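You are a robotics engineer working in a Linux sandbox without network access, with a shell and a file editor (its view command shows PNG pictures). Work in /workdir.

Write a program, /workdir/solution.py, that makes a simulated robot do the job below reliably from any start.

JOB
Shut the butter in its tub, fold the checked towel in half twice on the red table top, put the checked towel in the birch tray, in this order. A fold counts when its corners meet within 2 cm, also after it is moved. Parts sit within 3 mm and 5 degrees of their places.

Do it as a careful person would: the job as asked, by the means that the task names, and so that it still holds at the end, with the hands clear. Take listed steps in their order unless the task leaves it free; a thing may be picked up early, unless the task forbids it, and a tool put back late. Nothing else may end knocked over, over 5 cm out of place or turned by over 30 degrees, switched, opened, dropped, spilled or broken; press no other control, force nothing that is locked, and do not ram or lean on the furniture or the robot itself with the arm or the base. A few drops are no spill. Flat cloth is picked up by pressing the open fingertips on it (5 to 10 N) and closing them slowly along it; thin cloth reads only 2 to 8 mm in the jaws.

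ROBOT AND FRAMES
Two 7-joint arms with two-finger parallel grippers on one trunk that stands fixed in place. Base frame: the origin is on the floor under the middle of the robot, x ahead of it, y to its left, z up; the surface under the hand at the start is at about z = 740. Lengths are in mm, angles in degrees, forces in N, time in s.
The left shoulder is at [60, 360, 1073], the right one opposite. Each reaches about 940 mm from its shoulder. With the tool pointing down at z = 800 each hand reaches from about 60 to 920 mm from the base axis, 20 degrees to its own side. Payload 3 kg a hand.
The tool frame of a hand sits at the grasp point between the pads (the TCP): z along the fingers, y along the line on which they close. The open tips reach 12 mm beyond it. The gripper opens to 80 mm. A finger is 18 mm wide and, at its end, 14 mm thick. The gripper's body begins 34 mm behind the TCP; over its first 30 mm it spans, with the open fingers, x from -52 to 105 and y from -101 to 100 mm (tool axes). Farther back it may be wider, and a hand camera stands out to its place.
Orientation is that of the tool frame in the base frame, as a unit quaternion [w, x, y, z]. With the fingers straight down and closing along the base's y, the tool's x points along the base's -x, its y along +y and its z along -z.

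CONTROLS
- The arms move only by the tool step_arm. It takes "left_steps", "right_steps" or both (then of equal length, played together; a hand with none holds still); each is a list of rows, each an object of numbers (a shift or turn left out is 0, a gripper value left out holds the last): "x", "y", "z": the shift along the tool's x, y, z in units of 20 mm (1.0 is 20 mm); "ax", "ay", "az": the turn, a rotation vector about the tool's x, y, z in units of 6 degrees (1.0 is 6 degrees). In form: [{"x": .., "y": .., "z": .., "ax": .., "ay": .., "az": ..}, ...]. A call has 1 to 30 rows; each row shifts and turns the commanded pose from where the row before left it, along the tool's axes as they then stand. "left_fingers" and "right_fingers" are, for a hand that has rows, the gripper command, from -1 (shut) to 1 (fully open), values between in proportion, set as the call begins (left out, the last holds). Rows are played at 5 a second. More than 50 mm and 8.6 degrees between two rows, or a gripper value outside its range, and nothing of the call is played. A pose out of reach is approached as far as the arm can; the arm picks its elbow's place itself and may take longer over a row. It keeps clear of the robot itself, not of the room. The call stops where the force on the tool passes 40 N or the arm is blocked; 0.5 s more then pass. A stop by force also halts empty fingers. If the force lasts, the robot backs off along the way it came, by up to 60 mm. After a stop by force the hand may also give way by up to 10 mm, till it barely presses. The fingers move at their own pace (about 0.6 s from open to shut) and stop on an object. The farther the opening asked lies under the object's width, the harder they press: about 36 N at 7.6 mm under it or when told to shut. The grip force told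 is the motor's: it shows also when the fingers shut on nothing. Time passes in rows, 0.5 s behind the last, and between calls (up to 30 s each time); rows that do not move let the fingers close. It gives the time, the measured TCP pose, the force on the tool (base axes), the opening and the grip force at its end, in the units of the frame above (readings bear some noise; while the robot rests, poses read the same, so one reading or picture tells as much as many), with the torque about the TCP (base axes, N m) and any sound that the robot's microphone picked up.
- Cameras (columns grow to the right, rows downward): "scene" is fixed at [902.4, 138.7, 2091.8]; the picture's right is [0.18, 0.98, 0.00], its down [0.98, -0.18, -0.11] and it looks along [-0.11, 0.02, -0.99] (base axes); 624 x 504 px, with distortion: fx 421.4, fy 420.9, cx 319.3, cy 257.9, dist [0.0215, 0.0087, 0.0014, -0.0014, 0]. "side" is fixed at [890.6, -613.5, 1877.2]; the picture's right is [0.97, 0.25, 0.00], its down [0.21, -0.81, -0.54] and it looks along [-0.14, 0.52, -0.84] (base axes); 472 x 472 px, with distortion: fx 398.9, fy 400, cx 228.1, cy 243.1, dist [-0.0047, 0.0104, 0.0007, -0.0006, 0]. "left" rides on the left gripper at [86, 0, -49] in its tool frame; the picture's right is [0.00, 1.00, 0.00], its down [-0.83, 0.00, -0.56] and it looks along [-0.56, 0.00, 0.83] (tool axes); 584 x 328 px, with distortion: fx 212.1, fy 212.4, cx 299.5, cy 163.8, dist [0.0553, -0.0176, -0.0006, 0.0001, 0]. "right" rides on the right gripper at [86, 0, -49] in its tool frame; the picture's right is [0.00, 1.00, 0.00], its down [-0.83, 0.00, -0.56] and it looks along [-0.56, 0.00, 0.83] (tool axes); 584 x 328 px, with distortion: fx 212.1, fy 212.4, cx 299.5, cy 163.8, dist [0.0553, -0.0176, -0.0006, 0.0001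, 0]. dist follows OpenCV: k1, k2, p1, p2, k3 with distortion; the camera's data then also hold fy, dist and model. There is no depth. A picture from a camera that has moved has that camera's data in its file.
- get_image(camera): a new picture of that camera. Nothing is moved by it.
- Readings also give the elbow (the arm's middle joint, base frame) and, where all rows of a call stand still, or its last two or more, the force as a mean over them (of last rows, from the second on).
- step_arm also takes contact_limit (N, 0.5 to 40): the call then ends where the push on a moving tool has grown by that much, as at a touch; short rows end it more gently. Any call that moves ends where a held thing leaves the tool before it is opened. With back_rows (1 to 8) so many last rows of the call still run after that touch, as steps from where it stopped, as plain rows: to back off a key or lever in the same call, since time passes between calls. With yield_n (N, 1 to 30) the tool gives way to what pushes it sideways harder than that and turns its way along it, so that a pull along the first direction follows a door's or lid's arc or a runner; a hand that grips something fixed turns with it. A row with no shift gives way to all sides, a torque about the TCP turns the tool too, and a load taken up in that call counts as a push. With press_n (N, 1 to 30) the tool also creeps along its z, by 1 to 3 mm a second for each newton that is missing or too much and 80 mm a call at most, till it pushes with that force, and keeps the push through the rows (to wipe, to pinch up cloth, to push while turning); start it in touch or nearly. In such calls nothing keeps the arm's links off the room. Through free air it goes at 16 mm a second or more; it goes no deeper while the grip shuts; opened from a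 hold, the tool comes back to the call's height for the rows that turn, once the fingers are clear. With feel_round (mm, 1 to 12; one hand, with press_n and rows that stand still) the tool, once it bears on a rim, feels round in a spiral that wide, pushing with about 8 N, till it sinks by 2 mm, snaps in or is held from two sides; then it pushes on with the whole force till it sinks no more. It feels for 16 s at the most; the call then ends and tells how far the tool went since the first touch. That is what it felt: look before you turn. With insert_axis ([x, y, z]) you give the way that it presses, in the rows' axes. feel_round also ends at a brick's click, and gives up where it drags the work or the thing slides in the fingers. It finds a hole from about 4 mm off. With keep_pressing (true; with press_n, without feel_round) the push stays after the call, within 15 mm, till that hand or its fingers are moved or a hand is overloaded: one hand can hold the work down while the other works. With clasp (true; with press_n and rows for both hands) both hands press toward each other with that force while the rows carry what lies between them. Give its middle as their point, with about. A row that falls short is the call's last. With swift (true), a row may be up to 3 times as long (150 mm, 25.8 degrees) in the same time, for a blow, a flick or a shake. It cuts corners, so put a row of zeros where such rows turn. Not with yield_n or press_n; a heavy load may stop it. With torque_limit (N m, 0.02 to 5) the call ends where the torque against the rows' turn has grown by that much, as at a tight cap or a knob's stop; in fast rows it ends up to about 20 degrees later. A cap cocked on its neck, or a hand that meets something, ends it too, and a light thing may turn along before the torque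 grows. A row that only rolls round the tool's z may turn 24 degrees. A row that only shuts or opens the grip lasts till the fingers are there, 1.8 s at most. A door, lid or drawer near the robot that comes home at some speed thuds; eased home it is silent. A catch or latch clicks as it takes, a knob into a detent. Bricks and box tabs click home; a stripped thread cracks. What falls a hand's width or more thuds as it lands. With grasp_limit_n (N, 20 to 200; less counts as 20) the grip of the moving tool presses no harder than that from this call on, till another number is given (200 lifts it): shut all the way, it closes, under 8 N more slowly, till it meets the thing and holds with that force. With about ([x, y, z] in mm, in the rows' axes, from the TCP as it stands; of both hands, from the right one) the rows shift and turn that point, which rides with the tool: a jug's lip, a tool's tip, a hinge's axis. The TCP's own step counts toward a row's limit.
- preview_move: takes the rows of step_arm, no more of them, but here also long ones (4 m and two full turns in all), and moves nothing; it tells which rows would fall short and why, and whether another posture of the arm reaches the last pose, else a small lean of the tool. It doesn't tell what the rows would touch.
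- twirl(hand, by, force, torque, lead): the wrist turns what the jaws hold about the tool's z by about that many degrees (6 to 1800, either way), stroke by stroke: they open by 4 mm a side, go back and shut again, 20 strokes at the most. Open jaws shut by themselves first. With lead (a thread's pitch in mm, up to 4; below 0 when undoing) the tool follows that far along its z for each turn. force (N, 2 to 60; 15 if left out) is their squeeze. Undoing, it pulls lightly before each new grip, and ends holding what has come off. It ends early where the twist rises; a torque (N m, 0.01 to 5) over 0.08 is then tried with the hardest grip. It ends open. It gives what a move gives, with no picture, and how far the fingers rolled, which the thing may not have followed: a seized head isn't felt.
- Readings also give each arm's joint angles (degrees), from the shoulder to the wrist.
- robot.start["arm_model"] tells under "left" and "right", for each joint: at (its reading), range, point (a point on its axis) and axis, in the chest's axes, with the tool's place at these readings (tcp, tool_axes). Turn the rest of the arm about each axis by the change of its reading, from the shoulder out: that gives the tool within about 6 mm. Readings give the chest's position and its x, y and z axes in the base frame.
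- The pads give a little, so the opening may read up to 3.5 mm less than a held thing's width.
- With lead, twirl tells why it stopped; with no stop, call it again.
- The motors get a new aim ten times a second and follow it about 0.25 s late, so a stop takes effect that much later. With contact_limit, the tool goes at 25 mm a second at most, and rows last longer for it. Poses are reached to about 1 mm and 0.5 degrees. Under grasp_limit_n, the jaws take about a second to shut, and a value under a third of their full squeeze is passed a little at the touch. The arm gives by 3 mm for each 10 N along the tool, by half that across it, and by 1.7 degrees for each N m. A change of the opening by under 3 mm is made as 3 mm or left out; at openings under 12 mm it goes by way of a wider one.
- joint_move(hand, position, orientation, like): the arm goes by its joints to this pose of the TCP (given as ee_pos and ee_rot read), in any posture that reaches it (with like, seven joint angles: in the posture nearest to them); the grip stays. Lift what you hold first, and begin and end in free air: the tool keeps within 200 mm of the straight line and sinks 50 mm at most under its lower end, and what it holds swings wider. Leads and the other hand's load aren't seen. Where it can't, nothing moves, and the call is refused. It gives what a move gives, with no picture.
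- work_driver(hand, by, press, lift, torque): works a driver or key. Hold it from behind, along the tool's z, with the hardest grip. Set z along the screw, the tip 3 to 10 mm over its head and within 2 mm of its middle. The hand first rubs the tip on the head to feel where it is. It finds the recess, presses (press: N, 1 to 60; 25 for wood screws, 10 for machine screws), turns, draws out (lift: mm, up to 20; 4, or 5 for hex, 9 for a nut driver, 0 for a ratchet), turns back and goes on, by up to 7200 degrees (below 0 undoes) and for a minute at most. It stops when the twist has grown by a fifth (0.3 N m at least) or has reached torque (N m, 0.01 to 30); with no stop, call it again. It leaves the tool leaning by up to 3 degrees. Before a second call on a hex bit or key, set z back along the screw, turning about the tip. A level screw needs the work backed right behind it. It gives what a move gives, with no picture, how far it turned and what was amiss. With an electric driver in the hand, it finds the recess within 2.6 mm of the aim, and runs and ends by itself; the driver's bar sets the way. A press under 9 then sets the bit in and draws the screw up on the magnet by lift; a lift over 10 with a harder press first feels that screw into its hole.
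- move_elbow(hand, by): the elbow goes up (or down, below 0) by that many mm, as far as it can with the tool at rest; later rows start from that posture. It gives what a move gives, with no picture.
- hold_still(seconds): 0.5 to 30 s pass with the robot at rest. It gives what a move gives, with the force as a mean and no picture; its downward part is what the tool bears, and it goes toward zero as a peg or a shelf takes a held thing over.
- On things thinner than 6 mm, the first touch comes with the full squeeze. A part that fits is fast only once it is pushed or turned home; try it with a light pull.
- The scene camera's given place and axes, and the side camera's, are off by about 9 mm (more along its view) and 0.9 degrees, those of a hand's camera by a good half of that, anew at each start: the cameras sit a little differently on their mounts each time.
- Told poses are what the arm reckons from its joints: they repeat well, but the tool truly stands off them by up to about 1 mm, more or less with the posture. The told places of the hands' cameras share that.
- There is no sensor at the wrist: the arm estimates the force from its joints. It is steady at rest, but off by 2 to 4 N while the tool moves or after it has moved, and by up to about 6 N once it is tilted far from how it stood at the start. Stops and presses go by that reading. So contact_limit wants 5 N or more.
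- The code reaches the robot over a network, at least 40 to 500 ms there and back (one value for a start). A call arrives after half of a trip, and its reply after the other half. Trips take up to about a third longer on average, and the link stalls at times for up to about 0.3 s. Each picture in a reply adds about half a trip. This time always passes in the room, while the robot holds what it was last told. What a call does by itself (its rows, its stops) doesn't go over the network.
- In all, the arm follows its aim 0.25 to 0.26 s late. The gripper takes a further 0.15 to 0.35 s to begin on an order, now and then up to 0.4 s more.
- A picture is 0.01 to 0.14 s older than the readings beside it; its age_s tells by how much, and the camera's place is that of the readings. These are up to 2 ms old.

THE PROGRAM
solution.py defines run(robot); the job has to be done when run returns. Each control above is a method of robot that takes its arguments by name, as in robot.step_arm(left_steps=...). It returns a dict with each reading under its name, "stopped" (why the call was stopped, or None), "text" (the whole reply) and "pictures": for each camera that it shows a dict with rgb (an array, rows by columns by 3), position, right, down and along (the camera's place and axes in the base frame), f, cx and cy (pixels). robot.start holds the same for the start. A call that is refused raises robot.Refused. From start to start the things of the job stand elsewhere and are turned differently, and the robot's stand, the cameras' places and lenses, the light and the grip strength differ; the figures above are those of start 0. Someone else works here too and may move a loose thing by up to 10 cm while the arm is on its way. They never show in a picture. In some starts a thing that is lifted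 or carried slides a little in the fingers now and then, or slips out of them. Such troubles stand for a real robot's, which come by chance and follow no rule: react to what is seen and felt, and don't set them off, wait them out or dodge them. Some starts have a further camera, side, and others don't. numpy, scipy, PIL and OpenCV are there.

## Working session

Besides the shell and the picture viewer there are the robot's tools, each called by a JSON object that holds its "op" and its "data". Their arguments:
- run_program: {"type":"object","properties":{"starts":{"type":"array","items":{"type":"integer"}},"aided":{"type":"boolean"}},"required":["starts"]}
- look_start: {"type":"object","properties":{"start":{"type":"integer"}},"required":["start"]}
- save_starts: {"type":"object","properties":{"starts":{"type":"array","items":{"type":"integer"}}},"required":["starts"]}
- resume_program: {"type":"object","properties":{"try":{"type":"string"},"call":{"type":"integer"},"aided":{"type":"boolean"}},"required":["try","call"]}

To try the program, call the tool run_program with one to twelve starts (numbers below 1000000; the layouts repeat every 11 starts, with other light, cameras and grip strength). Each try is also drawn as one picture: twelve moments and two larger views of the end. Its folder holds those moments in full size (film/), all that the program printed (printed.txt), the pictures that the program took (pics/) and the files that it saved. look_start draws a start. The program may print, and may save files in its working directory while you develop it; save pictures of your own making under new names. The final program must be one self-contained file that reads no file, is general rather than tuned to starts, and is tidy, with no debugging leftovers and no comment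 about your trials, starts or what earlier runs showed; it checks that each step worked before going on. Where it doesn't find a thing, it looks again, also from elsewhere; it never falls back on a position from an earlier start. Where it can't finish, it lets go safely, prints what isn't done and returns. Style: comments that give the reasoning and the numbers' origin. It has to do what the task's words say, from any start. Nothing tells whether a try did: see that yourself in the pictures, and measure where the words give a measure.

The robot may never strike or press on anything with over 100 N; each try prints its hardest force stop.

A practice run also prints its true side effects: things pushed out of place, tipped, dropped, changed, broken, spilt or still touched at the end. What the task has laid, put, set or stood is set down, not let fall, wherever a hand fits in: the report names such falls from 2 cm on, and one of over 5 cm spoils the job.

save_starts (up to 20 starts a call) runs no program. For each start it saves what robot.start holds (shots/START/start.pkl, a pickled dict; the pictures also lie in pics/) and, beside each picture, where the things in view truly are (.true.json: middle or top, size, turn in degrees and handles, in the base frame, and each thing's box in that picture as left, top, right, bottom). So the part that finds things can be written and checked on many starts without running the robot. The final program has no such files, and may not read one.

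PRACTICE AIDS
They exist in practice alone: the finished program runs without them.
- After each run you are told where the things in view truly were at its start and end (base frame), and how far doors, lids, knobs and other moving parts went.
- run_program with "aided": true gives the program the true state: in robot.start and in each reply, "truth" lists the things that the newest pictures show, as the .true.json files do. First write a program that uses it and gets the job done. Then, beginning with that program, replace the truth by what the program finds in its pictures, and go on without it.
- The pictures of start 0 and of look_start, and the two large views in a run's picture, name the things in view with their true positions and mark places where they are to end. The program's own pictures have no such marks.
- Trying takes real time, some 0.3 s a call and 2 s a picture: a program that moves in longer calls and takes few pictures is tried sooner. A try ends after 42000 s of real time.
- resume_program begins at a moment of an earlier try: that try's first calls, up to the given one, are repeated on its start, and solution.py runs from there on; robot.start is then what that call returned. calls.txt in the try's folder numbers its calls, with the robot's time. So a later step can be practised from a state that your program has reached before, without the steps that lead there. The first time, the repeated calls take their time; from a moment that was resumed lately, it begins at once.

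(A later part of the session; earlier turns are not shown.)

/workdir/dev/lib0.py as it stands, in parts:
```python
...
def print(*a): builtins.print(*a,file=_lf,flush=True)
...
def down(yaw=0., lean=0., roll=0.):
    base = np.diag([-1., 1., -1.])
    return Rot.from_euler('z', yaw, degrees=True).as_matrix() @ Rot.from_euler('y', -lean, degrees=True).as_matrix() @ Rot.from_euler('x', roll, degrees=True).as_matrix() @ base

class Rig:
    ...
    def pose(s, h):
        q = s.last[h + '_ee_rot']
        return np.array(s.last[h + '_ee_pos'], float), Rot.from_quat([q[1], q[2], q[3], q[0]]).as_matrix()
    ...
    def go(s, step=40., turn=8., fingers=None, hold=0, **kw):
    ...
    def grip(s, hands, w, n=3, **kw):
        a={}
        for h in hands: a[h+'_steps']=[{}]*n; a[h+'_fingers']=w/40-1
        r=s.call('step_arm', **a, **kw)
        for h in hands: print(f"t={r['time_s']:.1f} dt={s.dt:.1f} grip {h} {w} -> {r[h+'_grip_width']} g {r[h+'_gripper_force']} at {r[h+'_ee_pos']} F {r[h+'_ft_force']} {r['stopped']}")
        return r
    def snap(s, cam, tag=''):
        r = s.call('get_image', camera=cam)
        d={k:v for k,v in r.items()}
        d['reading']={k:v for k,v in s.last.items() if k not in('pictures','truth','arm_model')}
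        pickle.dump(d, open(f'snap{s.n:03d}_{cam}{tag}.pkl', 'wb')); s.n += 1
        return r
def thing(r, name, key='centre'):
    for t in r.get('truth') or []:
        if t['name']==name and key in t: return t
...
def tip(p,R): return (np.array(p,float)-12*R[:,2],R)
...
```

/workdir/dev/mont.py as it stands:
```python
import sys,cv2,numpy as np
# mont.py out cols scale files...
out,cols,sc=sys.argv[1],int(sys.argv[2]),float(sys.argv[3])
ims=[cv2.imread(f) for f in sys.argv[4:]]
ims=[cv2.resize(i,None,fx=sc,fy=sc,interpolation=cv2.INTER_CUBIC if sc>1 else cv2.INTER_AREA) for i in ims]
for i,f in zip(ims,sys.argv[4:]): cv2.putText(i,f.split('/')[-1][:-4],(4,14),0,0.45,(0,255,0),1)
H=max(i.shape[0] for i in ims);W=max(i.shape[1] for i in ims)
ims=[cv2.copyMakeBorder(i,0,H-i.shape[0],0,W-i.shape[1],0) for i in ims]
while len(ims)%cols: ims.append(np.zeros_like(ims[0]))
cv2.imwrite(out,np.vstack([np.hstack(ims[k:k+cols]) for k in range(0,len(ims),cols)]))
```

View /workdir/start0/pics/000_scene.png

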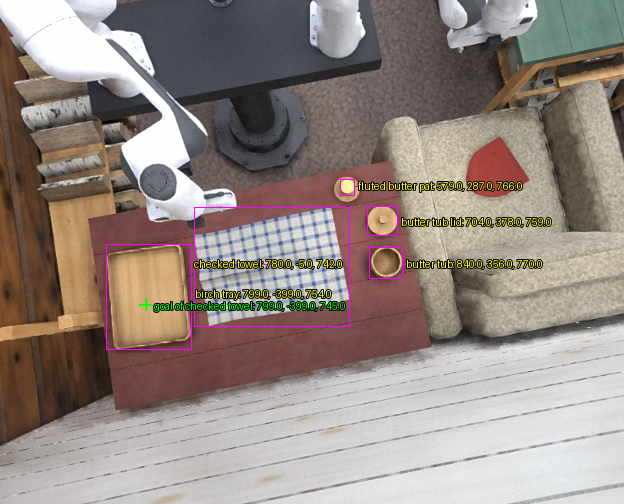

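```bash
cd /workdir; P=runs/015_start12/pics; python dev/mont.py dev/m.png 3 1 $P/002_left.png $P/006_left.png $P/010_left.png $P/013_left.png $P/017_left.png $P/020_left.png $P/003_right.png $P/007_right.png $P/011_right.png $P/014_right.png $P/018_right.png $P/021_right.png; python - <<'E'
import pickle
d=pickle.load(open('runs/015_start12/snap000_left_c.pkl','rb'))
print(d.keys()); print(d['text'] if 'text' in d else '')
p=d['pictures']['left']; print({k:v for k,v in p.items() if k!='rgb'}); print(d['reading'])
for t in d['truth']: print(t)
s=pickle.load(open('runs/015_start12/start.pkl','rb'))
print(s.keys())
E
```

```text
dict_keys(['stopped', 'text', 'taken', 'truth', 'pictures', 'reading'])
taken
{'position': array([ 562.8,  188.7, 1091. ]), 'right': array([-9.0e-04,  1.0e+00,  3.4e-03]), 'down': array([ 8.978e-01, -6.000e-04,  4.404e-01]), 'along': array([ 0.4404,  0.0035, -0.8978]), 'f': 212.1, 'cx': 299.5, 'cy': 163.8, 'fy': 212.4, 'dist': array([ 0.0553, -0.0176, -0.0006,  0.0001,  0.    ]), 'model': 'radial', 'age_s': 0.063}
{'stopped': None, 'text': "time_s: 2.2\nleft_ee_pos: [640.3, 189.7, 1030.3]\nleft_ee_rot: [-0.071, -0.001, 0.998, 0.001]\nleft_ft_force: [-1.2, 2.7, 0.7]\nleft_torque: [-0.38, -0.09, 0.07]\nleft_grip_width: 80.1\nleft_gripper_force: 0.1\nleft_joint angles: [6.9, 16.5, 9.9, 101.6, -0.7, 70.0, 16.8]\nleft_elbow: [225.1, 325.9, 1353.1]\nright_ee_pos: [640.1, -210.4, 1029.9]\nright_ee_rot: [-0.071, -0.002, 0.998, 0.002]\nright_ft_force: [-1.3, 1.1, -0.8]\nright_torque: [-0.17, -0.04, -0.03]\nright_grip_width: 80.1\nright_gripper_force: 0.1\nright_joint angles: [11.4, 15.3, 2.7, 103.0, 1.5, 69.5, 13.3]\nright_elbow: [219.0, -324.0, 1355.9]\nleft joints allow a turn about the tool's z of: [230.0, -100.0]\nright joints allow a turn about the tool's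 z of: [110.0, -230.0]\nchest position: [0.0, 0.0, 1073.0]\nchest axes: [[1.0, -0.0001, 0.0], [0.0001, 1.0, 0.0], [0.0, 0.0, 1.0]]", 'time_s': 2.2, 'left_ee_pos': [640.3, 189.7, 1030.3], 'left_ee_rot': [-0.071, -0.001, 0.998, 0.001], 'left_ft_force': [-1.2, 2.7, 0.7], 'left_torque': [-0.38, -0.09, 0.07], 'left_grip_width': 80.1, 'left_gripper_force': 0.1, 'left_joint angles': [6.9, 16.5, 9.9, 101.6, -0.7, 70.0, 16.8], 'left_elbow': [225.1, 325.9, 1353.1], 'right_ee_pos': [640.1, -210.4, 1029.9], 'right_ee_rot': [-0.071, -0.002, 0.998, 0.002], 'right_ft_force': [-1.3, 1.1, -0.8], 'right_torque': [-0.17, -0.04, -0.03], 'right_grip_width': 80.1, 'right_gripper_force': 0.1, 'right_joint angles': [11.4, 15.3, 2.7, 103.0, 1.5, 69.5, 13.3], 'right_elbow': [219.0, -324.0, 1355.9], "left joints allow a turn about the tool's z of": [230.0, -100.0], "right joints allow a turn about the tool's z of": [110.0, -230.0], 'chest position': [0.0, 0.0, 1073.0], 'chest axes': [[1.0, -0.0001, 0.0], [0.0001, 1.0, 0.0], [0.0, 0.0, 1.0]]}
{'name': 'butter tub', 'centre': [860.0, 335.0, 770.0], 'size': [94.0, 94.0, 60.0], 'yaw': -53.0, 'tilt': 0, 'foot_top_z': [740.0, 800.0]}
{'name': 'fluted butter pat', 'centre': [580.0, 341.0, 766.0], 'size': [45.0, 45.0, 36.0], 'yaw': -80.0, 'tilt': 0, 'foot_top_z': [748.0, 784.0]}
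{'name': 'butter tub lid', 'centre': [719.0, 302.0, 759.0], 'size': [96.0, 96.0, 38.0], 'yaw': -82.0, 'tilt': 0, 'foot_top_z': [740.0, 778.0]}
{'name': 'checked towel', 'centre': [780.0, -5.0, 742.0], 'corners': [[933.0, 224.0, 741.0], [625.0, 224.0, 741.0], [631.0, -233.0, 741.0], [929.0, -232.0, 741.0]], 'top_z': 758.0, 'own_corners': [[631.0, -233.0, 741.0], [929.0, -232.0, 741.0], [933.0, 224.0, 741.0], [625.0, 224.0, 741.0]], 'lies_open': 0.98}
{'name': 'red table top', 'top': [820.0, -55.0, 740.0], 'size': [1000.0, 610.0], 'yaw': -90.0}
{'name': 'birch tray', 'top': [810.0, -401.0, 745.0], 'size': [222.0, 292.0], 'yaw': -84.0}
{'name': 'round butter board', 'centre': [580.0, 341.0, 744.0], 'size': [84.0, 84.0, 8.0], 'yaw': -80.0, 'tilt': 0, 'foot_top_z': [740.0, 748.0]}
{'name': 'birch tray', 'centre': [810.0, -401.0, 754.0], 'size': [235.0, 305.0, 28.0], 'yaw': -84.0, 'tilt': 0, 'foot_top_z': [740.0, 768.0]}
dict_keys(['stopped', 'text', 'time_s', 'left_ee_pos', 'left_ee_rot', 'left_ft_force', 'left_torque', 'left_grip_width', 'left_gripper_force', 'left_joint angles', 'left_elbow', 'right_ee_pos', 'right_ee_rot', 'right_ft_force', 'right_torque', 'right_grip_width', 'right_gripper_force', 'right_joint angles', 'right_elbow', 'chest position', 'chest axes', 'truth', 'pictures', 'arm_model'])
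```

View /workdir/dev/m.png

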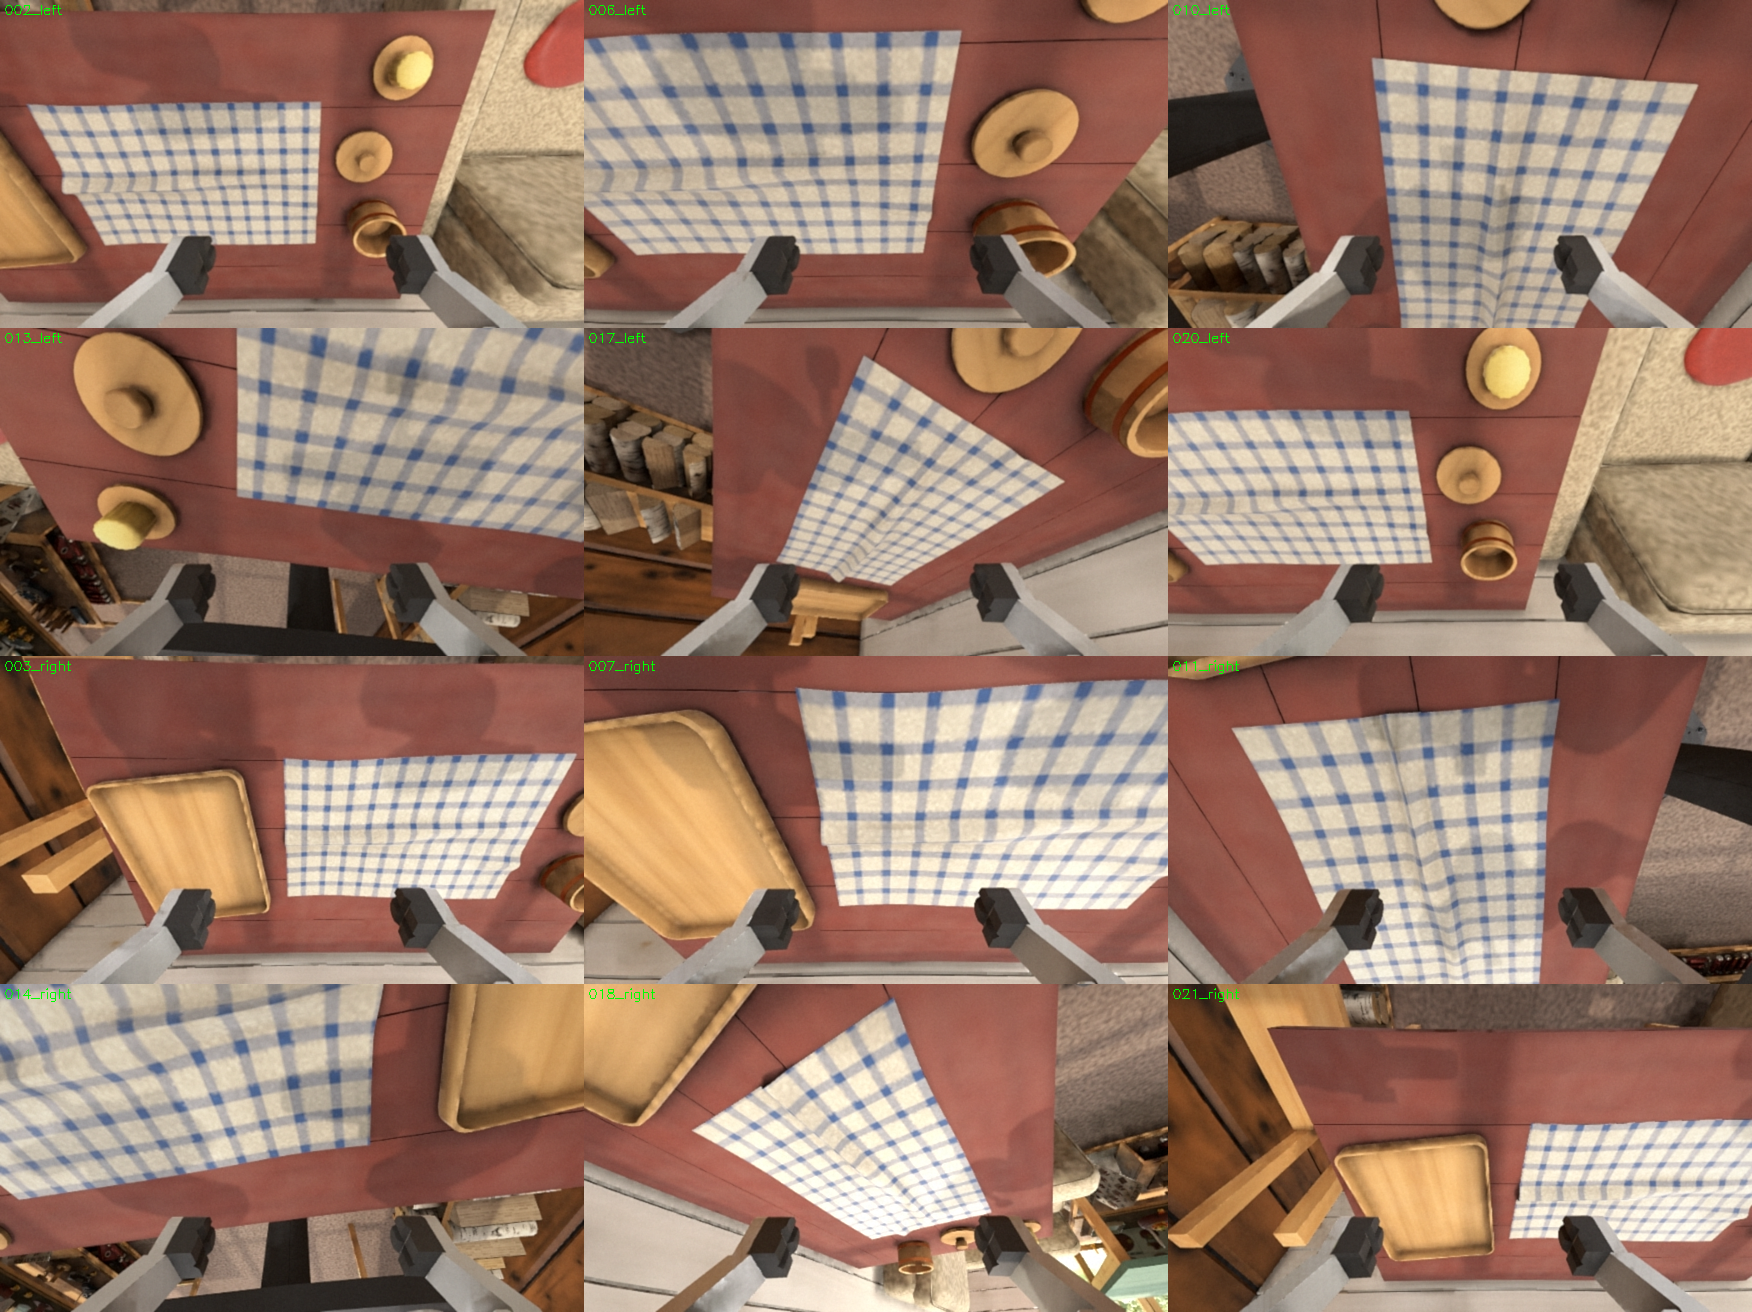

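```bash
cd /workdir; for d in runs/016_*; do echo $d $(grep -o "fresh butter[a-z ]*" $d/printed.txt | head -1); grep -E "grip left|ST lifted|STOP" $d/log.txt | sed -E 's/t=[0-9.]+ dt=[0-9.]+ grip left //; s/ at .*//; s/ST lifted.*/|LIFT|/; s/STOP.*held.*/LEFT/; s/STOP.*/stop/' | tr '\n' ';' | cut -c1-520; echo; done; for d in runs/015_*; do echo $d; grep -E "grip left" $d/log.txt | head -2| sed -E 's/t=[0-9.]+ dt=[0-9.]+ grip left //; s/ at .*//' | tr '\n' ';'; grep -A6 "ST gripped" $d/log.txt | grep "left at" | sed -E 's/.* w /w /' | tr '\n' ';'; echo; done; cat runs/016_start27/printed.txt
```

```text
runs/016_start12
47 -> 46.9 g 0.0;43 -> 43.2 g 0.9;46 -> 46.2 g 0.0;42 -> 41.5 g 6.0;|LIFT|;stop;45.0 -> 43.9 g 0.0;stop;0 -> 0.0 g 32.7;|LIFT|;0 -> 0.0 g 32.4;50 -> 50.5 g 0.1;

runs/016_start21
47 -> 46.9 g 0.1;43 -> 43.4 g 0.8;46 -> 46.5 g 0.1;42 -> 42.7 g 2.9;45 -> 45.8 g 0.1;41 -> 42.3 g 3.2;44 -> 42.3 g 3.4;40 -> 42.0 g 4.4;|LIFT|;stop;45.5 -> 43.4 g 0.0;stop;0 -> 26.6 g 20.1;LEFT;|LIFT|;stop;0 -> 26.6 g 19.8;|LIFT|;stop;0 -> 26.6 g 19.8;50 -> 49.7 g 0.0;

runs/016_start22
47 -> 46.5 g 0.1;43 -> 43.1 g 2.3;46 -> 46.2 g 0.0;42 -> 42.0 g 5.1;|LIFT|;45.5 -> 45.9 g 0.1;stop;0 -> 26.3 g 37.9;LEFT;|LIFT|;stop;0 -> 26.3 g 38.1;LEFT;|LIFT|;stop;0 -> 26.3 g 38.0;|LIFT|;0 -> 26.3 g 38.0;50 -> 50.4 g 0.0;

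runs/016_start24
47 -> 46.9 g 0.0;43 -> 43.8 g 1.2;46 -> 46.5 g 0.1;42 -> 43.0 g 3.3;45 -> 45.8 g 0.0;41 -> 42.7 g 3.7;44 -> 42.7 g 4.1;40 -> 42.3 g 5.6;43 -> 42.3 g 5.3;39 -> 41.6 g 8.1;|LIFT|;stop;45.1 -> 44.4 g 0.0;stop;0 -> 26.6 g 22.2;LEFT;|LIFT|;stop;0 -> 26.6 g 21.6;|LIFT|;stop;0 -> 26.6 g 22.4;50 -> 49.7 g 0.0;

runs/016_start25
47 -> 47.0 g 0.1;43 -> 43.4 g 1.5;46 -> 46.6 g 0.1;42 -> 42.2 g 4.6;|LIFT|;stop;45.7 -> 42.0 g 0.0;stop;0 -> 26.4 g 34.2;|LIFT|;stop;0 -> 26.4 g 34.1;50 -> 50.4 g 0.1;

runs/016_start27
47 -> 47.1 g 0.1;43 -> 43.1 g 0.0;46 -> 46.2 g 0.1;42 -> 41.2 g 3.4;45 -> 45.3 g 0.0;41 -> 40.6 g 13.5;LEFT;|LIFT|;47 -> 47.4 g 0.0;43 -> 43.4 g 0.0;46 -> 46.5 g 0.1;42 -> 42.5 g 0.0;45 -> 45.3 g 0.0;41 -> 39.7 g 3.3;44 -> 43.7 g 0.1;40 -> 40.6 g 1.5;43 -> 43.4 g 0.0;39 -> 39.7 g 3.0;42 -> 42.8 g 0.2;38 -> 39.4 g 5.5;|LIFT|;stop;42.9 -> 42.8 g 0.1;stop;0 -> 26.7 g 22.0;|LIFT|;stop;0 -> 26.7 g 21.9;50 -> 49.6 g 0.0;

runs/016_start28
47 -> 47.1 g 0.1;43 -> 43.3 g 1.2;46 -> 46.4 g 0.1;42 -> 41.0 g 18.1;LEFT;|LIFT|;47 -> 47.1 g 0.2;43 -> 43.3 g 0.3;46 -> 46.4 g 0.0;42 -> 42.2 g 4.7;45 -> 45.2 g 0.0;41 -> 41.4 g 1.4;44 -> 44.5 g 0.0;40 -> 41.0 g 3.9;43 -> 41.0 g 3.6;39 -> 40.7 g 5.6;42 -> 40.7 g 5.0;38 -> 40.7 g 6.0;|LIFT|;stop;44.2 -> 42.6 g 0.0;stop;0 -> 26.6 g 21.9;|LIFT|;stop;0 -> 26.6 g 22.3;50 -> 49.8 g 0.0;

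runs/016_start30
47 -> 46.9 g 0.0;43 -> 43.5 g 0.7;46 -> 46.6 g 0.0;42 -> 42.8 g 2.9;45 -> 45.9 g 0.1;41 -> 42.5 g 4.0;|LIFT|;stop;46.0 -> 44.2 g 0.1;stop;0 -> 26.5 g 20.9;|LIFT|;stop;0 -> 26.5 g 21.0;50 -> 49.6 g 0.0;

runs/016_start34
47 -> 46.9 g 0.0;43 -> 43.2 g 0.9;46 -> 46.2 g 0.0;42 -> 40.6 g 22.7;LEFT;|LIFT|;47 -> 46.9 g 0.0;43 -> 42.9 g 0.1;46 -> 45.9 g 0.1;42 -> 41.9 g 0.3;45 -> 44.9 g 0.1;41 -> 41.6 g 1.3;44 -> 44.6 g 0.1;40 -> 49.8 g 0.1;43 -> 42.9 g 0.1;39 -> 40.3 g 3.9;42 -> 40.3 g 4.0;38 -> 39.6 g 6.1;|LIFT|;stop;43.1 -> 41.9 g 0.1;stop;0 -> 26.4 g 28.1;LEFT;|LIFT|;stop;0 -> 26.4 g 27.9;|LIFT|;LEFT;stop;0 -> 26.4 g 27.6;|LIFT|;stop;0 -> 26.4 g 28.0;50 -> 49.5 g 0.0;

runs/016_start35
47 -> 46.1 g 0.0;43 -> 43.6 g 1.8;46 -> 46.4 g 0.1;42 -> 37.1 g 19.6;|LIFT|;stop;40.6 -> 40.7 g 0.0;stop;0 -> 26.3 g 40.0;|LIFT|;stop;0 -> 26.3 g 40.0;50 -> 50.4 g 0.2;

runs/016_start36
47 -> 46.9 g 0.0;43 -> 43.5 g 1.9;46 -> 46.6 g 0.0;42 -> 42.2 g 9.0;|LIFT|;stop;45.7 -> 42.6 g 0.1;stop;0 -> 26.6 g 28.1;|LIFT|;stop;0 -> 26.6 g 27.4;50 -> 49.4 g 0.0;

runs/016_start37
47 -> 47.0 g 0.0;43 -> 42.9 g 0.0;46 -> 46.1 g 0.0;42 -> 39.1 g 14.5;|LIFT|;stop;42.6 -> 42.0 g 0.2;stop;0 -> 26.7 g 21.2;|LIFT|;stop;0 -> 26.7 g 21.1;50 -> 49.3 g 0.2;

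runs/015_start12
0 -> 36.2 g 17.7;40.2 -> 40.1 g 0.1;w 36.2 g 17.8 ;w 36.2 g 17.6 ;w 36.2 g 17.3 ;
runs/015_start20
0 -> 39.6 g 17.9;43.6 -> 43.0 g 0.1;w 39.6 g 17.5 ;w 39.6 g 17.5 ;w 39.6 g 17.6 ;
runs/015_start21
0 -> 38.1 g 17.9;42.1 -> 41.6 g 0.0;w 38.1 g 18.1 ;w 37.8 g 17.6 ;w 37.8 g 16.8 ;
runs/015_start22
0 -> 36.4 g 17.8;44.4 -> 43.1 g 0.1;w 34.7 g 17.4 ;w 34.7 g 17.3 ;w 34.7 g 17.1 ;
runs/015_start24
0 -> 39.2 g 21.0;47.2 -> 44.4 g 0.0;w 38.8 g 21.2 ;w 38.8 g 21.1 ;w 38.8 g 21.1 ;
runs/015_start25
0 -> 36.0 g 16.9;44.0 -> 43.4 g 0.0;w 35.3 g 17.6 ;w 35.3 g 17.0 ;w 35.3 g 17.9 ;
runs/015_start26
0 -> 37.4 g 17.0;41.4 -> 41.9 g 0.0;w 36.8 g 18.2 ;w 36.8 g 17.7 ;w 36.8 g 18.4 ;
runs/015_start27
0 -> 33.8 g 18.9;37.8 -> 37.8 g 0.4;w 33.8 g 18.9 ;w 33.8 g 18.2 ;w 33.8 g 17.9 ;
runs/015_start28
0 -> 35.7 g 18.9;43.7 -> 39.9 g 0.1;w 35.7 g 19.1 ;w 35.7 g 18.7 ;w 35.7 g 19.3 ;
runs/015_start29
0 -> 38.4 g 16.9;42.4 -> 42.4 g 0.1;w 38.4 g 17.1 ;w 38.4 g 17.0 ;w 38.4 g 17.7 ;
runs/015_start30
0 -> 37.7 g 18.2;41.7 -> 40.8 g 0.0;w 37.7 g 18.1 ;w 37.7 g 17.7 ;w 37.7 g 18.1 ;
runs/015_start34
0 -> 38.9 g 15.7;42.9 -> 42.9 g 0.5;w 38.9 g 14.4 ;w 38.9 g 14.5 ;w 38.9 g 14.9 ;
```

```bash
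cd /workdir; cat > dev/e15.py <<'E'
def P3(p,z): return np.array([p[0],p[1],z])
def loc(g,n):
    return np.array(thing(g.last,n)['centre'])
def run(robot):
    g=Rig(robot); k=int(robot.start['pictures']['scene']['position'][0]*10)%2
    g.go(left=([640,300,1000],down(0,0)),right=([560,-330,1000],down(0,0)),fingers=0)
    print('FMAX',g.last['left_gripper_force'])
    g.grip(['left'],62,n=2)
    g.snap('left','_o')
    for yaw,w in zip((0,-45,-90,-135),((42.5,41.5,40.5,39.5),(41,42,40,39))[k]):
        R=down(yaw)
        def T(p,z): return tip(P3(p,z),R)
        b=loc(g,'fluted butter pat')
        g.go(left=T(b,820),fingers=62)
        b=loc(g,'fluted butter pat');z=b[2]+18-14
        g.go(left=T(b,z))
        print('TRY',w)
        g.grip(['left'],w,n=1)
        for i in range(2): g.go(left=g.pose('left')[0],hold=2)
        r=g.go(left=T(b,z+25),hold=1); print('Z',loc(g,'fluted butter pat'))
        g.go(left=g.pose('left')[0],hold=5)
        g.go(left=T(b,z+0.5),step=10)
        g.grip(['left'],62,n=1)
        g.go(left=T(b,820))
E
cat dev/lib0.py dev/e15.py > solution.py
```

```text
(no output)
```

{"op": "run_program", "data": {"starts": [12,21,22,24,25,27,28,30,34,35,36,37], "aided": true}}

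```text
start 12: the program ran to its end; ended at 57 s after 43 calls; force stops 0; side effects: none; picture: runs/017_start12/film.png
truly, at the start (base frame, mm): butter tub middle [860.0, 335.0, 770.0], turned -53.0 degrees; fluted butter pat middle [580.0, 341.0, 766.0], turned -80.0 degrees; butter tub lid middle [719.0, 302.0, 759.0], turned -82.0 degrees; checked towel middle [780.0, -5.0, 742.0], its own corners [[631.0, -233.0, 741.0], [929.0, -232.0, 741.0], [933.0, 224.0, 741.0], [625.0, 224.0, 741.0]], 98% lying open; red table top top [820.0, -55.0, 740.0], turned -90.0 degrees; birch tray top [810.0, -401.0, 745.0], turned -84.0 degrees; round butter board middle [580.0, 341.0, 744.0], turned -80.0 degrees; birch tray middle [810.0, -401.0, 754.0], turned -84.0 degrees
truly, at the end (base frame, mm): butter tub middle [860.0, 335.0, 770.0], turned -53.0 degrees; fluted butter pat middle [581.0, 341.0, 766.0], turned -82.0 degrees; butter tub lid middle [719.0, 302.0, 759.0], turned -82.0 degrees; checked towel middle [780.0, -5.0, 742.0], its own corners [[631.0, -233.0, 741.0], [929.0, -232.0, 741.0], [933.0, 224.0, 741.0], [625.0, 224.0, 741.0]], 98% lying open; red table top top [820.0, -55.0, 740.0], turned -90.0 degrees; birch tray top [810.0, -401.0, 745.0], turned -84.0 degrees; round butter board middle [580.0, 341.0, 744.0], turned -80.0 degrees; birch tray middle [810.0, -401.0, 754.0], turned -84.0 degrees

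start 21: the program ran to its end; ended at 52 s after 43 calls; force stops 0; side effects: none; picture: runs/017_start21/film.png
truly, at the start (base frame, mm): butter tub middle [851.0, 370.0, 770.0], turned -109.0 degrees; fluted butter pat middle [590.0, 354.0, 766.0], turned -101.0 degrees; butter tub lid middle [724.0, 372.0, 759.0], turned -87.0 degrees; checked towel middle [780.0, -5.0, 742.0], its own corners [[631.0, -233.0, 741.0], [929.0, -232.0, 741.0], [933.0, 224.0, 741.0], [625.0, 224.0, 741.0]], 98% lying open; red table top top [820.0, -55.0, 740.0], turned -90.0 degrees; birch tray top [769.0, -416.0, 745.0], turned -88.0 degrees; round butter board middle [590.0, 354.0, 744.0], turned -101.0 degrees; birch tray middle [769.0, -416.0, 754.0], turned -88.0 degrees
truly, at the end (base frame, mm): butter tub middle [851.0, 370.0, 770.0], turned -109.0 degrees; fluted butter pat middle [589.0, 356.0, 766.0], turned -102.0 degrees; butter tub lid middle [724.0, 372.0, 759.0], turned -87.0 degrees; checked towel middle [780.0, -5.0, 742.0], its own corners [[631.0, -233.0, 741.0], [929.0, -232.0, 741.0], [933.0, 224.0, 741.0], [625.0, 224.0, 741.0]], 98% lying open; red table top top [820.0, -55.0, 740.0], turned -90.0 degrees; birch tray top [769.0, -416.0, 745.0], turned -88.0 degrees; round butter board middle [590.0, 354.0, 744.0], turned -101.0 degrees; birch tray middle [769.0, -416.0, 754.0], turned -88.0 degrees

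start 22: the program ran to its end; ended at 55 s after 43 calls; force stops 0; side effects: fresh butter broken; picture: runs/017_start22/film.png
truly, at the start (base frame, mm): butter tub middle [840.0, 356.0, 770.0], turned -112.0 degrees; fluted butter pat middle [579.0, 287.0, 766.0], turned -77.0 degrees; butter tub lid middle [704.0, 378.0, 759.0], turned -96.0 degrees; checked towel middle [780.0, -5.0, 742.0], its own corners [[631.0, -233.0, 741.0], [929.0, -232.0, 741.0], [933.0, 224.0, 741.0], [625.0, 224.0, 741.0]], 98% lying open; red table top top [820.0, -55.0, 740.0], turned -90.0 degrees; birch tray top [799.0, -399.0, 745.0], turned -93.0 degrees; birch tray middle [799.0, -399.0, 754.0], turned -93.0 degrees
truly, at the end (base frame, mm): butter tub middle [840.0, 356.0, 770.0], turned -112.0 degrees; fluted butter pat middle [581.0, 290.0, 766.0], turned -74.0 degrees; butter tub lid middle [704.0, 378.0, 759.0], turned -96.0 degrees; checked towel middle [780.0, -5.0, 742.0], its own corners [[631.0, -233.0, 741.0], [929.0, -232.0, 741.0], [933.0, 224.0, 741.0], [625.0, 224.0, 741.0]], 98% lying open; red table top top [820.0, -55.0, 740.0], turned -90.0 degrees; birch tray top [799.0, -399.0, 745.0], turned -93.0 degrees; round butter board middle [579.0, 287.0, 744.0], turned -77.0 degrees; birch tray middle [799.0, -399.0, 754.0], turned -93.0 degrees

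start 24: the program ran to its end; ended at 67 s after 43 calls; force stops 0; side effects: none; picture: runs/017_start24/film.png
truly, at the start (base frame, mm): butter tub middle [848.0, 311.0, 770.0], turned -70.0 degrees; fluted butter pat middle [583.0, 322.0, 766.0], turned -89.0 degrees; butter tub lid middle [713.0, 372.0, 759.0], turned -81.0 degrees; checked towel middle [780.0, -5.0, 742.0], its own corners [[631.0, -233.0, 741.0], [929.0, -232.0, 741.0], [933.0, 224.0, 741.0], [625.0, 224.0, 741.0]], 98% lying open; red table top top [820.0, -55.0, 740.0], turned -90.0 degrees; birch tray top [711.0, -382.0, 745.0], turned -92.0 degrees; round butter board middle [583.0, 322.0, 744.0], turned -89.0 degrees; birch tray middle [711.0, -382.0, 754.0], turned -92.0 degrees
truly, at the end (base frame, mm): butter tub middle [848.0, 311.0, 770.0], turned -70.0 degrees; fluted butter pat middle [583.0, 320.0, 766.0], turned -89.0 degrees; butter tub lid middle [713.0, 372.0, 759.0], turned -81.0 degrees; checked towel middle [780.0, -5.0, 742.0], its own corners [[631.0, -233.0, 741.0], [929.0, -232.0, 741.0], [933.0, 224.0, 741.0], [625.0, 224.0, 741.0]], 98% lying open; red table top top [820.0, -55.0, 740.0], turned -90.0 degrees; birch tray top [711.0, -382.0, 745.0], turned -92.0 degrees; round butter board middle [583.0, 322.0, 744.0], turned -89.0 degrees; birch tray middle [711.0, -382.0, 754.0], turned -92.0 degrees

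start 25: the program ran to its end; ended at 65 s after 43 calls; force stops 0; side effects: fresh butter broken; picture: runs/017_start25/film.png
truly, at the start (base frame, mm): butter tub middle [850.0, 339.0, 770.0], turned -54.0 degrees; fluted butter pat middle [592.0, 304.0, 766.0], turned -72.0 degrees; butter tub lid middle [711.0, 342.0, 759.0], turned -90.0 degrees; checked towel middle [780.0, -5.0, 742.0], its own corners [[631.0, -233.0, 741.0], [929.0, -232.0, 741.0], [933.0, 224.0, 741.0], [625.0, 224.0, 741.0]], 98% lying open; red table top top [820.0, -55.0, 740.0], turned -90.0 degrees; birch tray top [765.0, -398.0, 745.0], turned -99.0 degrees; birch tray middle [765.0, -398.0, 754.0], turned -99.0 degrees
truly, at the end (base frame, mm): butter tub middle [850.0, 339.0, 770.0], turned -54.0 degrees; fluted butter pat middle [593.0, 306.0, 766.0], turned -71.0 degrees; butter tub lid middle [711.0, 342.0, 759.0], turned -90.0 degrees; checked towel middle [780.0, -5.0, 742.0], its own corners [[631.0, -233.0, 741.0], [929.0, -232.0, 741.0], [933.0, 224.0, 741.0], [625.0, 224.0, 741.0]], 98% lying open; red table top top [820.0, -55.0, 740.0], turned -90.0 degrees; birch tray top [765.0, -398.0, 745.0], turned -99.0 degrees; round butter board middle [592.0, 304.0, 744.0], turned -72.0 degrees; birch tray middle [765.0, -398.0, 754.0], turned -99.0 degrees

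start 27: the program ran to its end; ended at 67 s after 43 calls; force stops 0; side effects: none; picture: runs/017_start27/film.png
truly, at the start (base frame, mm): butter tub middle [843.0, 362.0, 770.0], turned -118.0 degrees; fluted butter pat middle [591.0, 373.0, 766.0], turned -88.0 degrees; butter tub lid middle [710.0, 330.0, 759.0], turned -90.0 degrees; checked towel middle [780.0, -5.0, 742.0], its own corners [[631.0, -233.0, 741.0], [929.0, -232.0, 741.0], [933.0, 224.0, 741.0], [625.0, 224.0, 741.0]], 98% lying open; red table top top [820.0, -55.0, 740.0], turned -90.0 degrees; birch tray top [699.0, -407.0, 745.0], turned -93.0 degrees
truly, at the end (base frame, mm): butter tub middle [843.0, 362.0, 770.0], turned -118.0 degrees; fluted butter pat middle [591.0, 376.0, 766.0], turned -88.0 degrees; butter tub lid middle [710.0, 330.0, 759.0], turned -90.0 degrees; checked towel middle [780.0, -5.0, 742.0], its own corners [[631.0, -233.0, 741.0], [929.0, -232.0, 741.0], [933.0, 224.0, 741.0], [625.0, 224.0, 741.0]], 98% lying open; red table top top [820.0, -55.0, 740.0], turned -90.0 degrees; birch tray top [699.0, -407.0, 745.0], turned -93.0 degrees; round butter board middle [591.0, 373.0, 744.0], turned -88.0 degrees; birch tray middle [699.0, -407.0, 754.0], turned -93.0 degrees

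start 28: the program ran to its end; ended at 53 s after 43 calls; force stops 0; side effects: none; picture: runs/017_start28/film.png
truly, at the start (base frame, mm): butter tub middle [865.0, 340.0, 770.0], turned -80.0 degrees; fluted butter pat middle [592.0, 327.0, 766.0], turned -82.0 degrees; butter tub lid middle [707.0, 294.0, 759.0], turned -96.0 degrees; checked towel middle [780.0, -5.0, 742.0], its own corners [[631.0, -233.0, 741.0], [929.0, -232.0, 741.0], [933.0, 224.0, 741.0], [625.0, 224.0, 741.0]], 98% lying open; red table top top [820.0, -55.0, 740.0], turned -90.0 degrees; birch tray top [736.0, -360.0, 745.0], turned -92.0 degrees; round butter board middle [592.0, 327.0, 744.0], turned -82.0 degrees; birch tray middle [736.0, -360.0, 754.0], turned -92.0 degrees
truly, at the end (base frame, mm): butter tub middle [865.0, 340.0, 770.0], turned -80.0 degrees; fluted butter pat middle [591.0, 329.0, 766.0], turned -82.0 degrees; butter tub lid middle [707.0, 294.0, 759.0], turned -96.0 degrees; checked towel middle [780.0, -5.0, 742.0], its own corners [[631.0, -233.0, 741.0], [929.0, -232.0, 741.0], [933.0, 224.0, 741.0], [625.0, 224.0, 741.0]], 98% lying open; red table top top [820.0, -55.0, 740.0], turned -90.0 degrees; birch tray top [736.0, -360.0, 745.0], turned -92.0 degrees; round butter board middle [592.0, 327.0, 744.0], turned -82.0 degrees; birch tray middle [736.0, -360.0, 754.0], turned -92.0 degrees

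start 30: the program ran to its end; ended at 55 s after 43 calls; force stops 1, the hardest at 40 N; side effects: none; picture: runs/017_start30/film.png
truly, at the start (base frame, mm): butter tub middle [862.0, 368.0, 770.0], turned -68.0 degrees; fluted butter pat middle [590.0, 306.0, 766.0], turned -119.0 degrees; butter tub lid middle [729.0, 362.0, 759.0], turned -79.0 degrees; checked towel middle [780.0, -5.0, 742.0], its own corners [[631.0, -233.0, 741.0], [929.0, -232.0, 741.0], [933.0, 224.0, 741.0], [625.0, 224.0, 741.0]], 98% lying open; red table top top [820.0, -55.0, 740.0], turned -90.0 degrees; birch tray top [692.0, -371.0, 745.0], turned -87.0 degrees; round butter board middle [590.0, 306.0, 744.0], turned -119.0 degrees; birch tray middle [692.0, -371.0, 754.0], turned -87.0 degrees
truly, at the end (base frame, mm): butter tub middle [862.0, 368.0, 770.0], turned -68.0 degrees; fluted butter pat middle [584.0, 313.0, 765.0], turned -126.0 degrees; butter tub lid middle [729.0, 362.0, 759.0], turned -79.0 degrees; checked towel middle [780.0, -5.0, 742.0], its own corners [[631.0, -233.0, 741.0], [929.0, -232.0, 741.0], [933.0, 224.0, 741.0], [625.0, 224.0, 741.0]], 98% lying open; red table top top [820.0, -55.0, 740.0], turned -90.0 degrees; birch tray top [692.0, -371.0, 745.0], turned -87.0 degrees; round butter board middle [590.0, 306.0, 744.0], turned -119.0 degrees; birch tray middle [692.0, -371.0, 754.0], turned -87.0 degrees

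start 34: the program ran to its end; ended at 60 s after 43 calls; force stops 0; side effects: none; picture: runs/017_start34/film.png
truly, at the start (base frame, mm): butter tub middle [860.0, 335.0, 770.0], turned -53.0 degrees; fluted butter pat middle [580.0, 341.0, 766.0], turned -80.0 degrees; butter tub lid middle [719.0, 302.0, 759.0], turned -82.0 degrees; checked towel middle [780.0, -5.0, 742.0], its own corners [[631.0, -233.0, 741.0], [929.0, -232.0, 741.0], [933.0, 224.0, 741.0], [625.0, 224.0, 741.0]], 98% lying open; red table top top [820.0, -55.0, 740.0], turned -90.0 degrees; birch tray top [810.0, -401.0, 745.0], turned -84.0 degrees; round butter board middle [580.0, 341.0, 744.0], turned -80.0 degrees; birch tray middle [810.0, -401.0, 754.0], turned -84.0 degrees
truly, at the end (base frame, mm): butter tub middle [860.0, 335.0, 770.0], turned -53.0 degrees; fluted butter pat middle [578.0, 342.0, 766.0], turned -81.0 degrees; butter tub lid middle [719.0, 302.0, 759.0], turned -82.0 degrees; checked towel middle [780.0, -5.0, 742.0], its own corners [[631.0, -233.0, 741.0], [929.0, -232.0, 741.0], [933.0, 224.0, 741.0], [625.0, 224.0, 741.0]], 98% lying open; red table top top [820.0, -55.0, 740.0], turned -90.0 degrees; birch tray top [810.0, -401.0, 745.0], turned -84.0 degrees; round butter board middle [580.0, 341.0, 744.0], turned -80.0 degrees; birch tray middle [810.0, -401.0, 754.0], turned -84.0 degrees

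start 35: the program ran to its end; ended at 58 s after 43 calls; force stops 0; side effects: none; picture: runs/017_start35/film.png
truly, at the start (base frame, mm): butter tub middle [848.0, 311.0, 770.0], turned -70.0 degrees; fluted butter pat middle [583.0, 322.0, 766.0], turned -89.0 degrees; butter tub lid middle [713.0, 372.0, 759.0], turned -81.0 degrees; checked towel middle [780.0, -5.0, 742.0], its own corners [[631.0, -233.0, 741.0], [929.0, -232.0, 741.0], [933.0, 224.0, 741.0], [625.0, 224.0, 741.0]], 98% lying open; red table top top [820.0, -55.0, 740.0], turned -90.0 degrees; birch tray top [711.0, -382.0, 745.0], turned -92.0 degrees; round butter board middle [583.0, 322.0, 744.0], turned -89.0 degrees
truly, at the end (base frame, mm): butter tub middle [848.0, 311.0, 770.0], turned -70.0 degrees; fluted butter pat middle [586.0, 323.0, 766.0], turned -89.0 degrees; butter tub lid middle [713.0, 372.0, 759.0], turned -81.0 degrees; checked towel middle [780.0, -5.0, 742.0], its own corners [[631.0, -233.0, 741.0], [929.0, -232.0, 741.0], [933.0, 224.0, 741.0], [625.0, 224.0, 741.0]], 98% lying open; red table top top [820.0, -55.0, 740.0], turned -90.0 degrees; birch tray top [711.0, -382.0, 745.0], turned -92.0 degrees; round butter board middle [583.0, 322.0, 744.0], turned -89.0 degrees; birch tray middle [711.0, -382.0, 754.0], turned -92.0 degrees

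start 36: the program ran to its end; ended at 69 s after 43 calls; force stops 0; side effects: none; picture: runs/017_start36/film.png
truly, at the start (base frame, mm): butter tub middle [850.0, 339.0, 770.0], turned -54.0 degrees; fluted butter pat middle [592.0, 304.0, 766.0], turned -72.0 degrees; butter tub lid middle [711.0, 342.0, 759.0], turned -90.0 degrees; checked towel middle [780.0, -5.0, 742.0], its own corners [[631.0, -233.0, 741.0], [929.0, -232.0, 741.0], [933.0, 224.0, 741.0], [625.0, 224.0, 741.0]], 98% lying open; red table top top [820.0, -55.0, 740.0], turned -90.0 degrees; birch tray top [765.0, -398.0, 745.0], turned -99.0 degrees; round butter board middle [592.0, 304.0, 744.0], turned -72.0 degrees; birch tray middle [765.0, -398.0, 754.0], turned -99.0 degrees
truly, at the end (base frame, mm): butter tub middle [850.0, 339.0, 770.0], turned -54.0 degrees; fluted butter pat middle [592.0, 306.0, 766.0], turned -73.0 degrees; butter tub lid middle [711.0, 342.0, 759.0], turned -90.0 degrees; checked towel middle [780.0, -5.0, 742.0], its own corners [[631.0, -233.0, 741.0], [929.0, -232.0, 741.0], [933.0, 224.0, 741.0], [625.0, 224.0, 741.0]], 98% lying open; red table top top [820.0, -55.0, 740.0], turned -90.0 degrees; birch tray top [765.0, -398.0, 745.0], turned -99.0 degrees; round butter board middle [592.0, 304.0, 744.0], turned -72.0 degrees; birch tray middle [765.0, -398.0, 754.0], turned -99.0 degrees

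start 37: the program ran to its end; ended at 57 s after 43 calls; force stops 0; side effects: none; picture: runs/017_start37/film.png
truly, at the start (base frame, mm): butter tub middle [853.0, 336.0, 770.0], turned -69.0 degrees; fluted butter pat middle [583.0, 374.0, 766.0], turned -94.0 degrees; butter tub lid middle [711.0, 365.0, 759.0], turned -83.0 degrees; checked towel middle [780.0, -5.0, 742.0], its own corners [[631.0, -233.0, 741.0], [929.0, -232.0, 741.0], [933.0, 224.0, 741.0], [625.0, 224.0, 741.0]], 98% lying open; red table top top [820.0, -55.0, 740.0], turned -90.0 degrees; birch tray top [728.0, -390.0, 745.0], turned -76.0 degrees; round butter board middle [583.0, 374.0, 744.0], turned -94.0 degrees; birch tray middle [728.0, -390.0, 754.0], turned -76.0 degrees
truly, at the end (base frame, mm): butter tub middle [853.0, 336.0, 770.0], turned -69.0 degrees; fluted butter pat middle [582.0, 376.0, 766.0], turned -96.0 degrees; butter tub lid middle [711.0, 365.0, 759.0], turned -83.0 degrees; checked towel middle [780.0, -5.0, 742.0], its own corners [[631.0, -233.0, 741.0], [929.0, -232.0, 741.0], [933.0, 224.0, 741.0], [625.0, 224.0, 741.0]], 98% lying open; red table top top [820.0, -55.0, 740.0], turned -90.0 degrees; birch tray top [728.0, -390.0, 745.0], turned -76.0 degrees; round butter board middle [582.0, 374.0, 744.0], turned -94.0 degrees; birch tray middle [728.0, -390.0, 754.0], turned -76.0 degrees
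```

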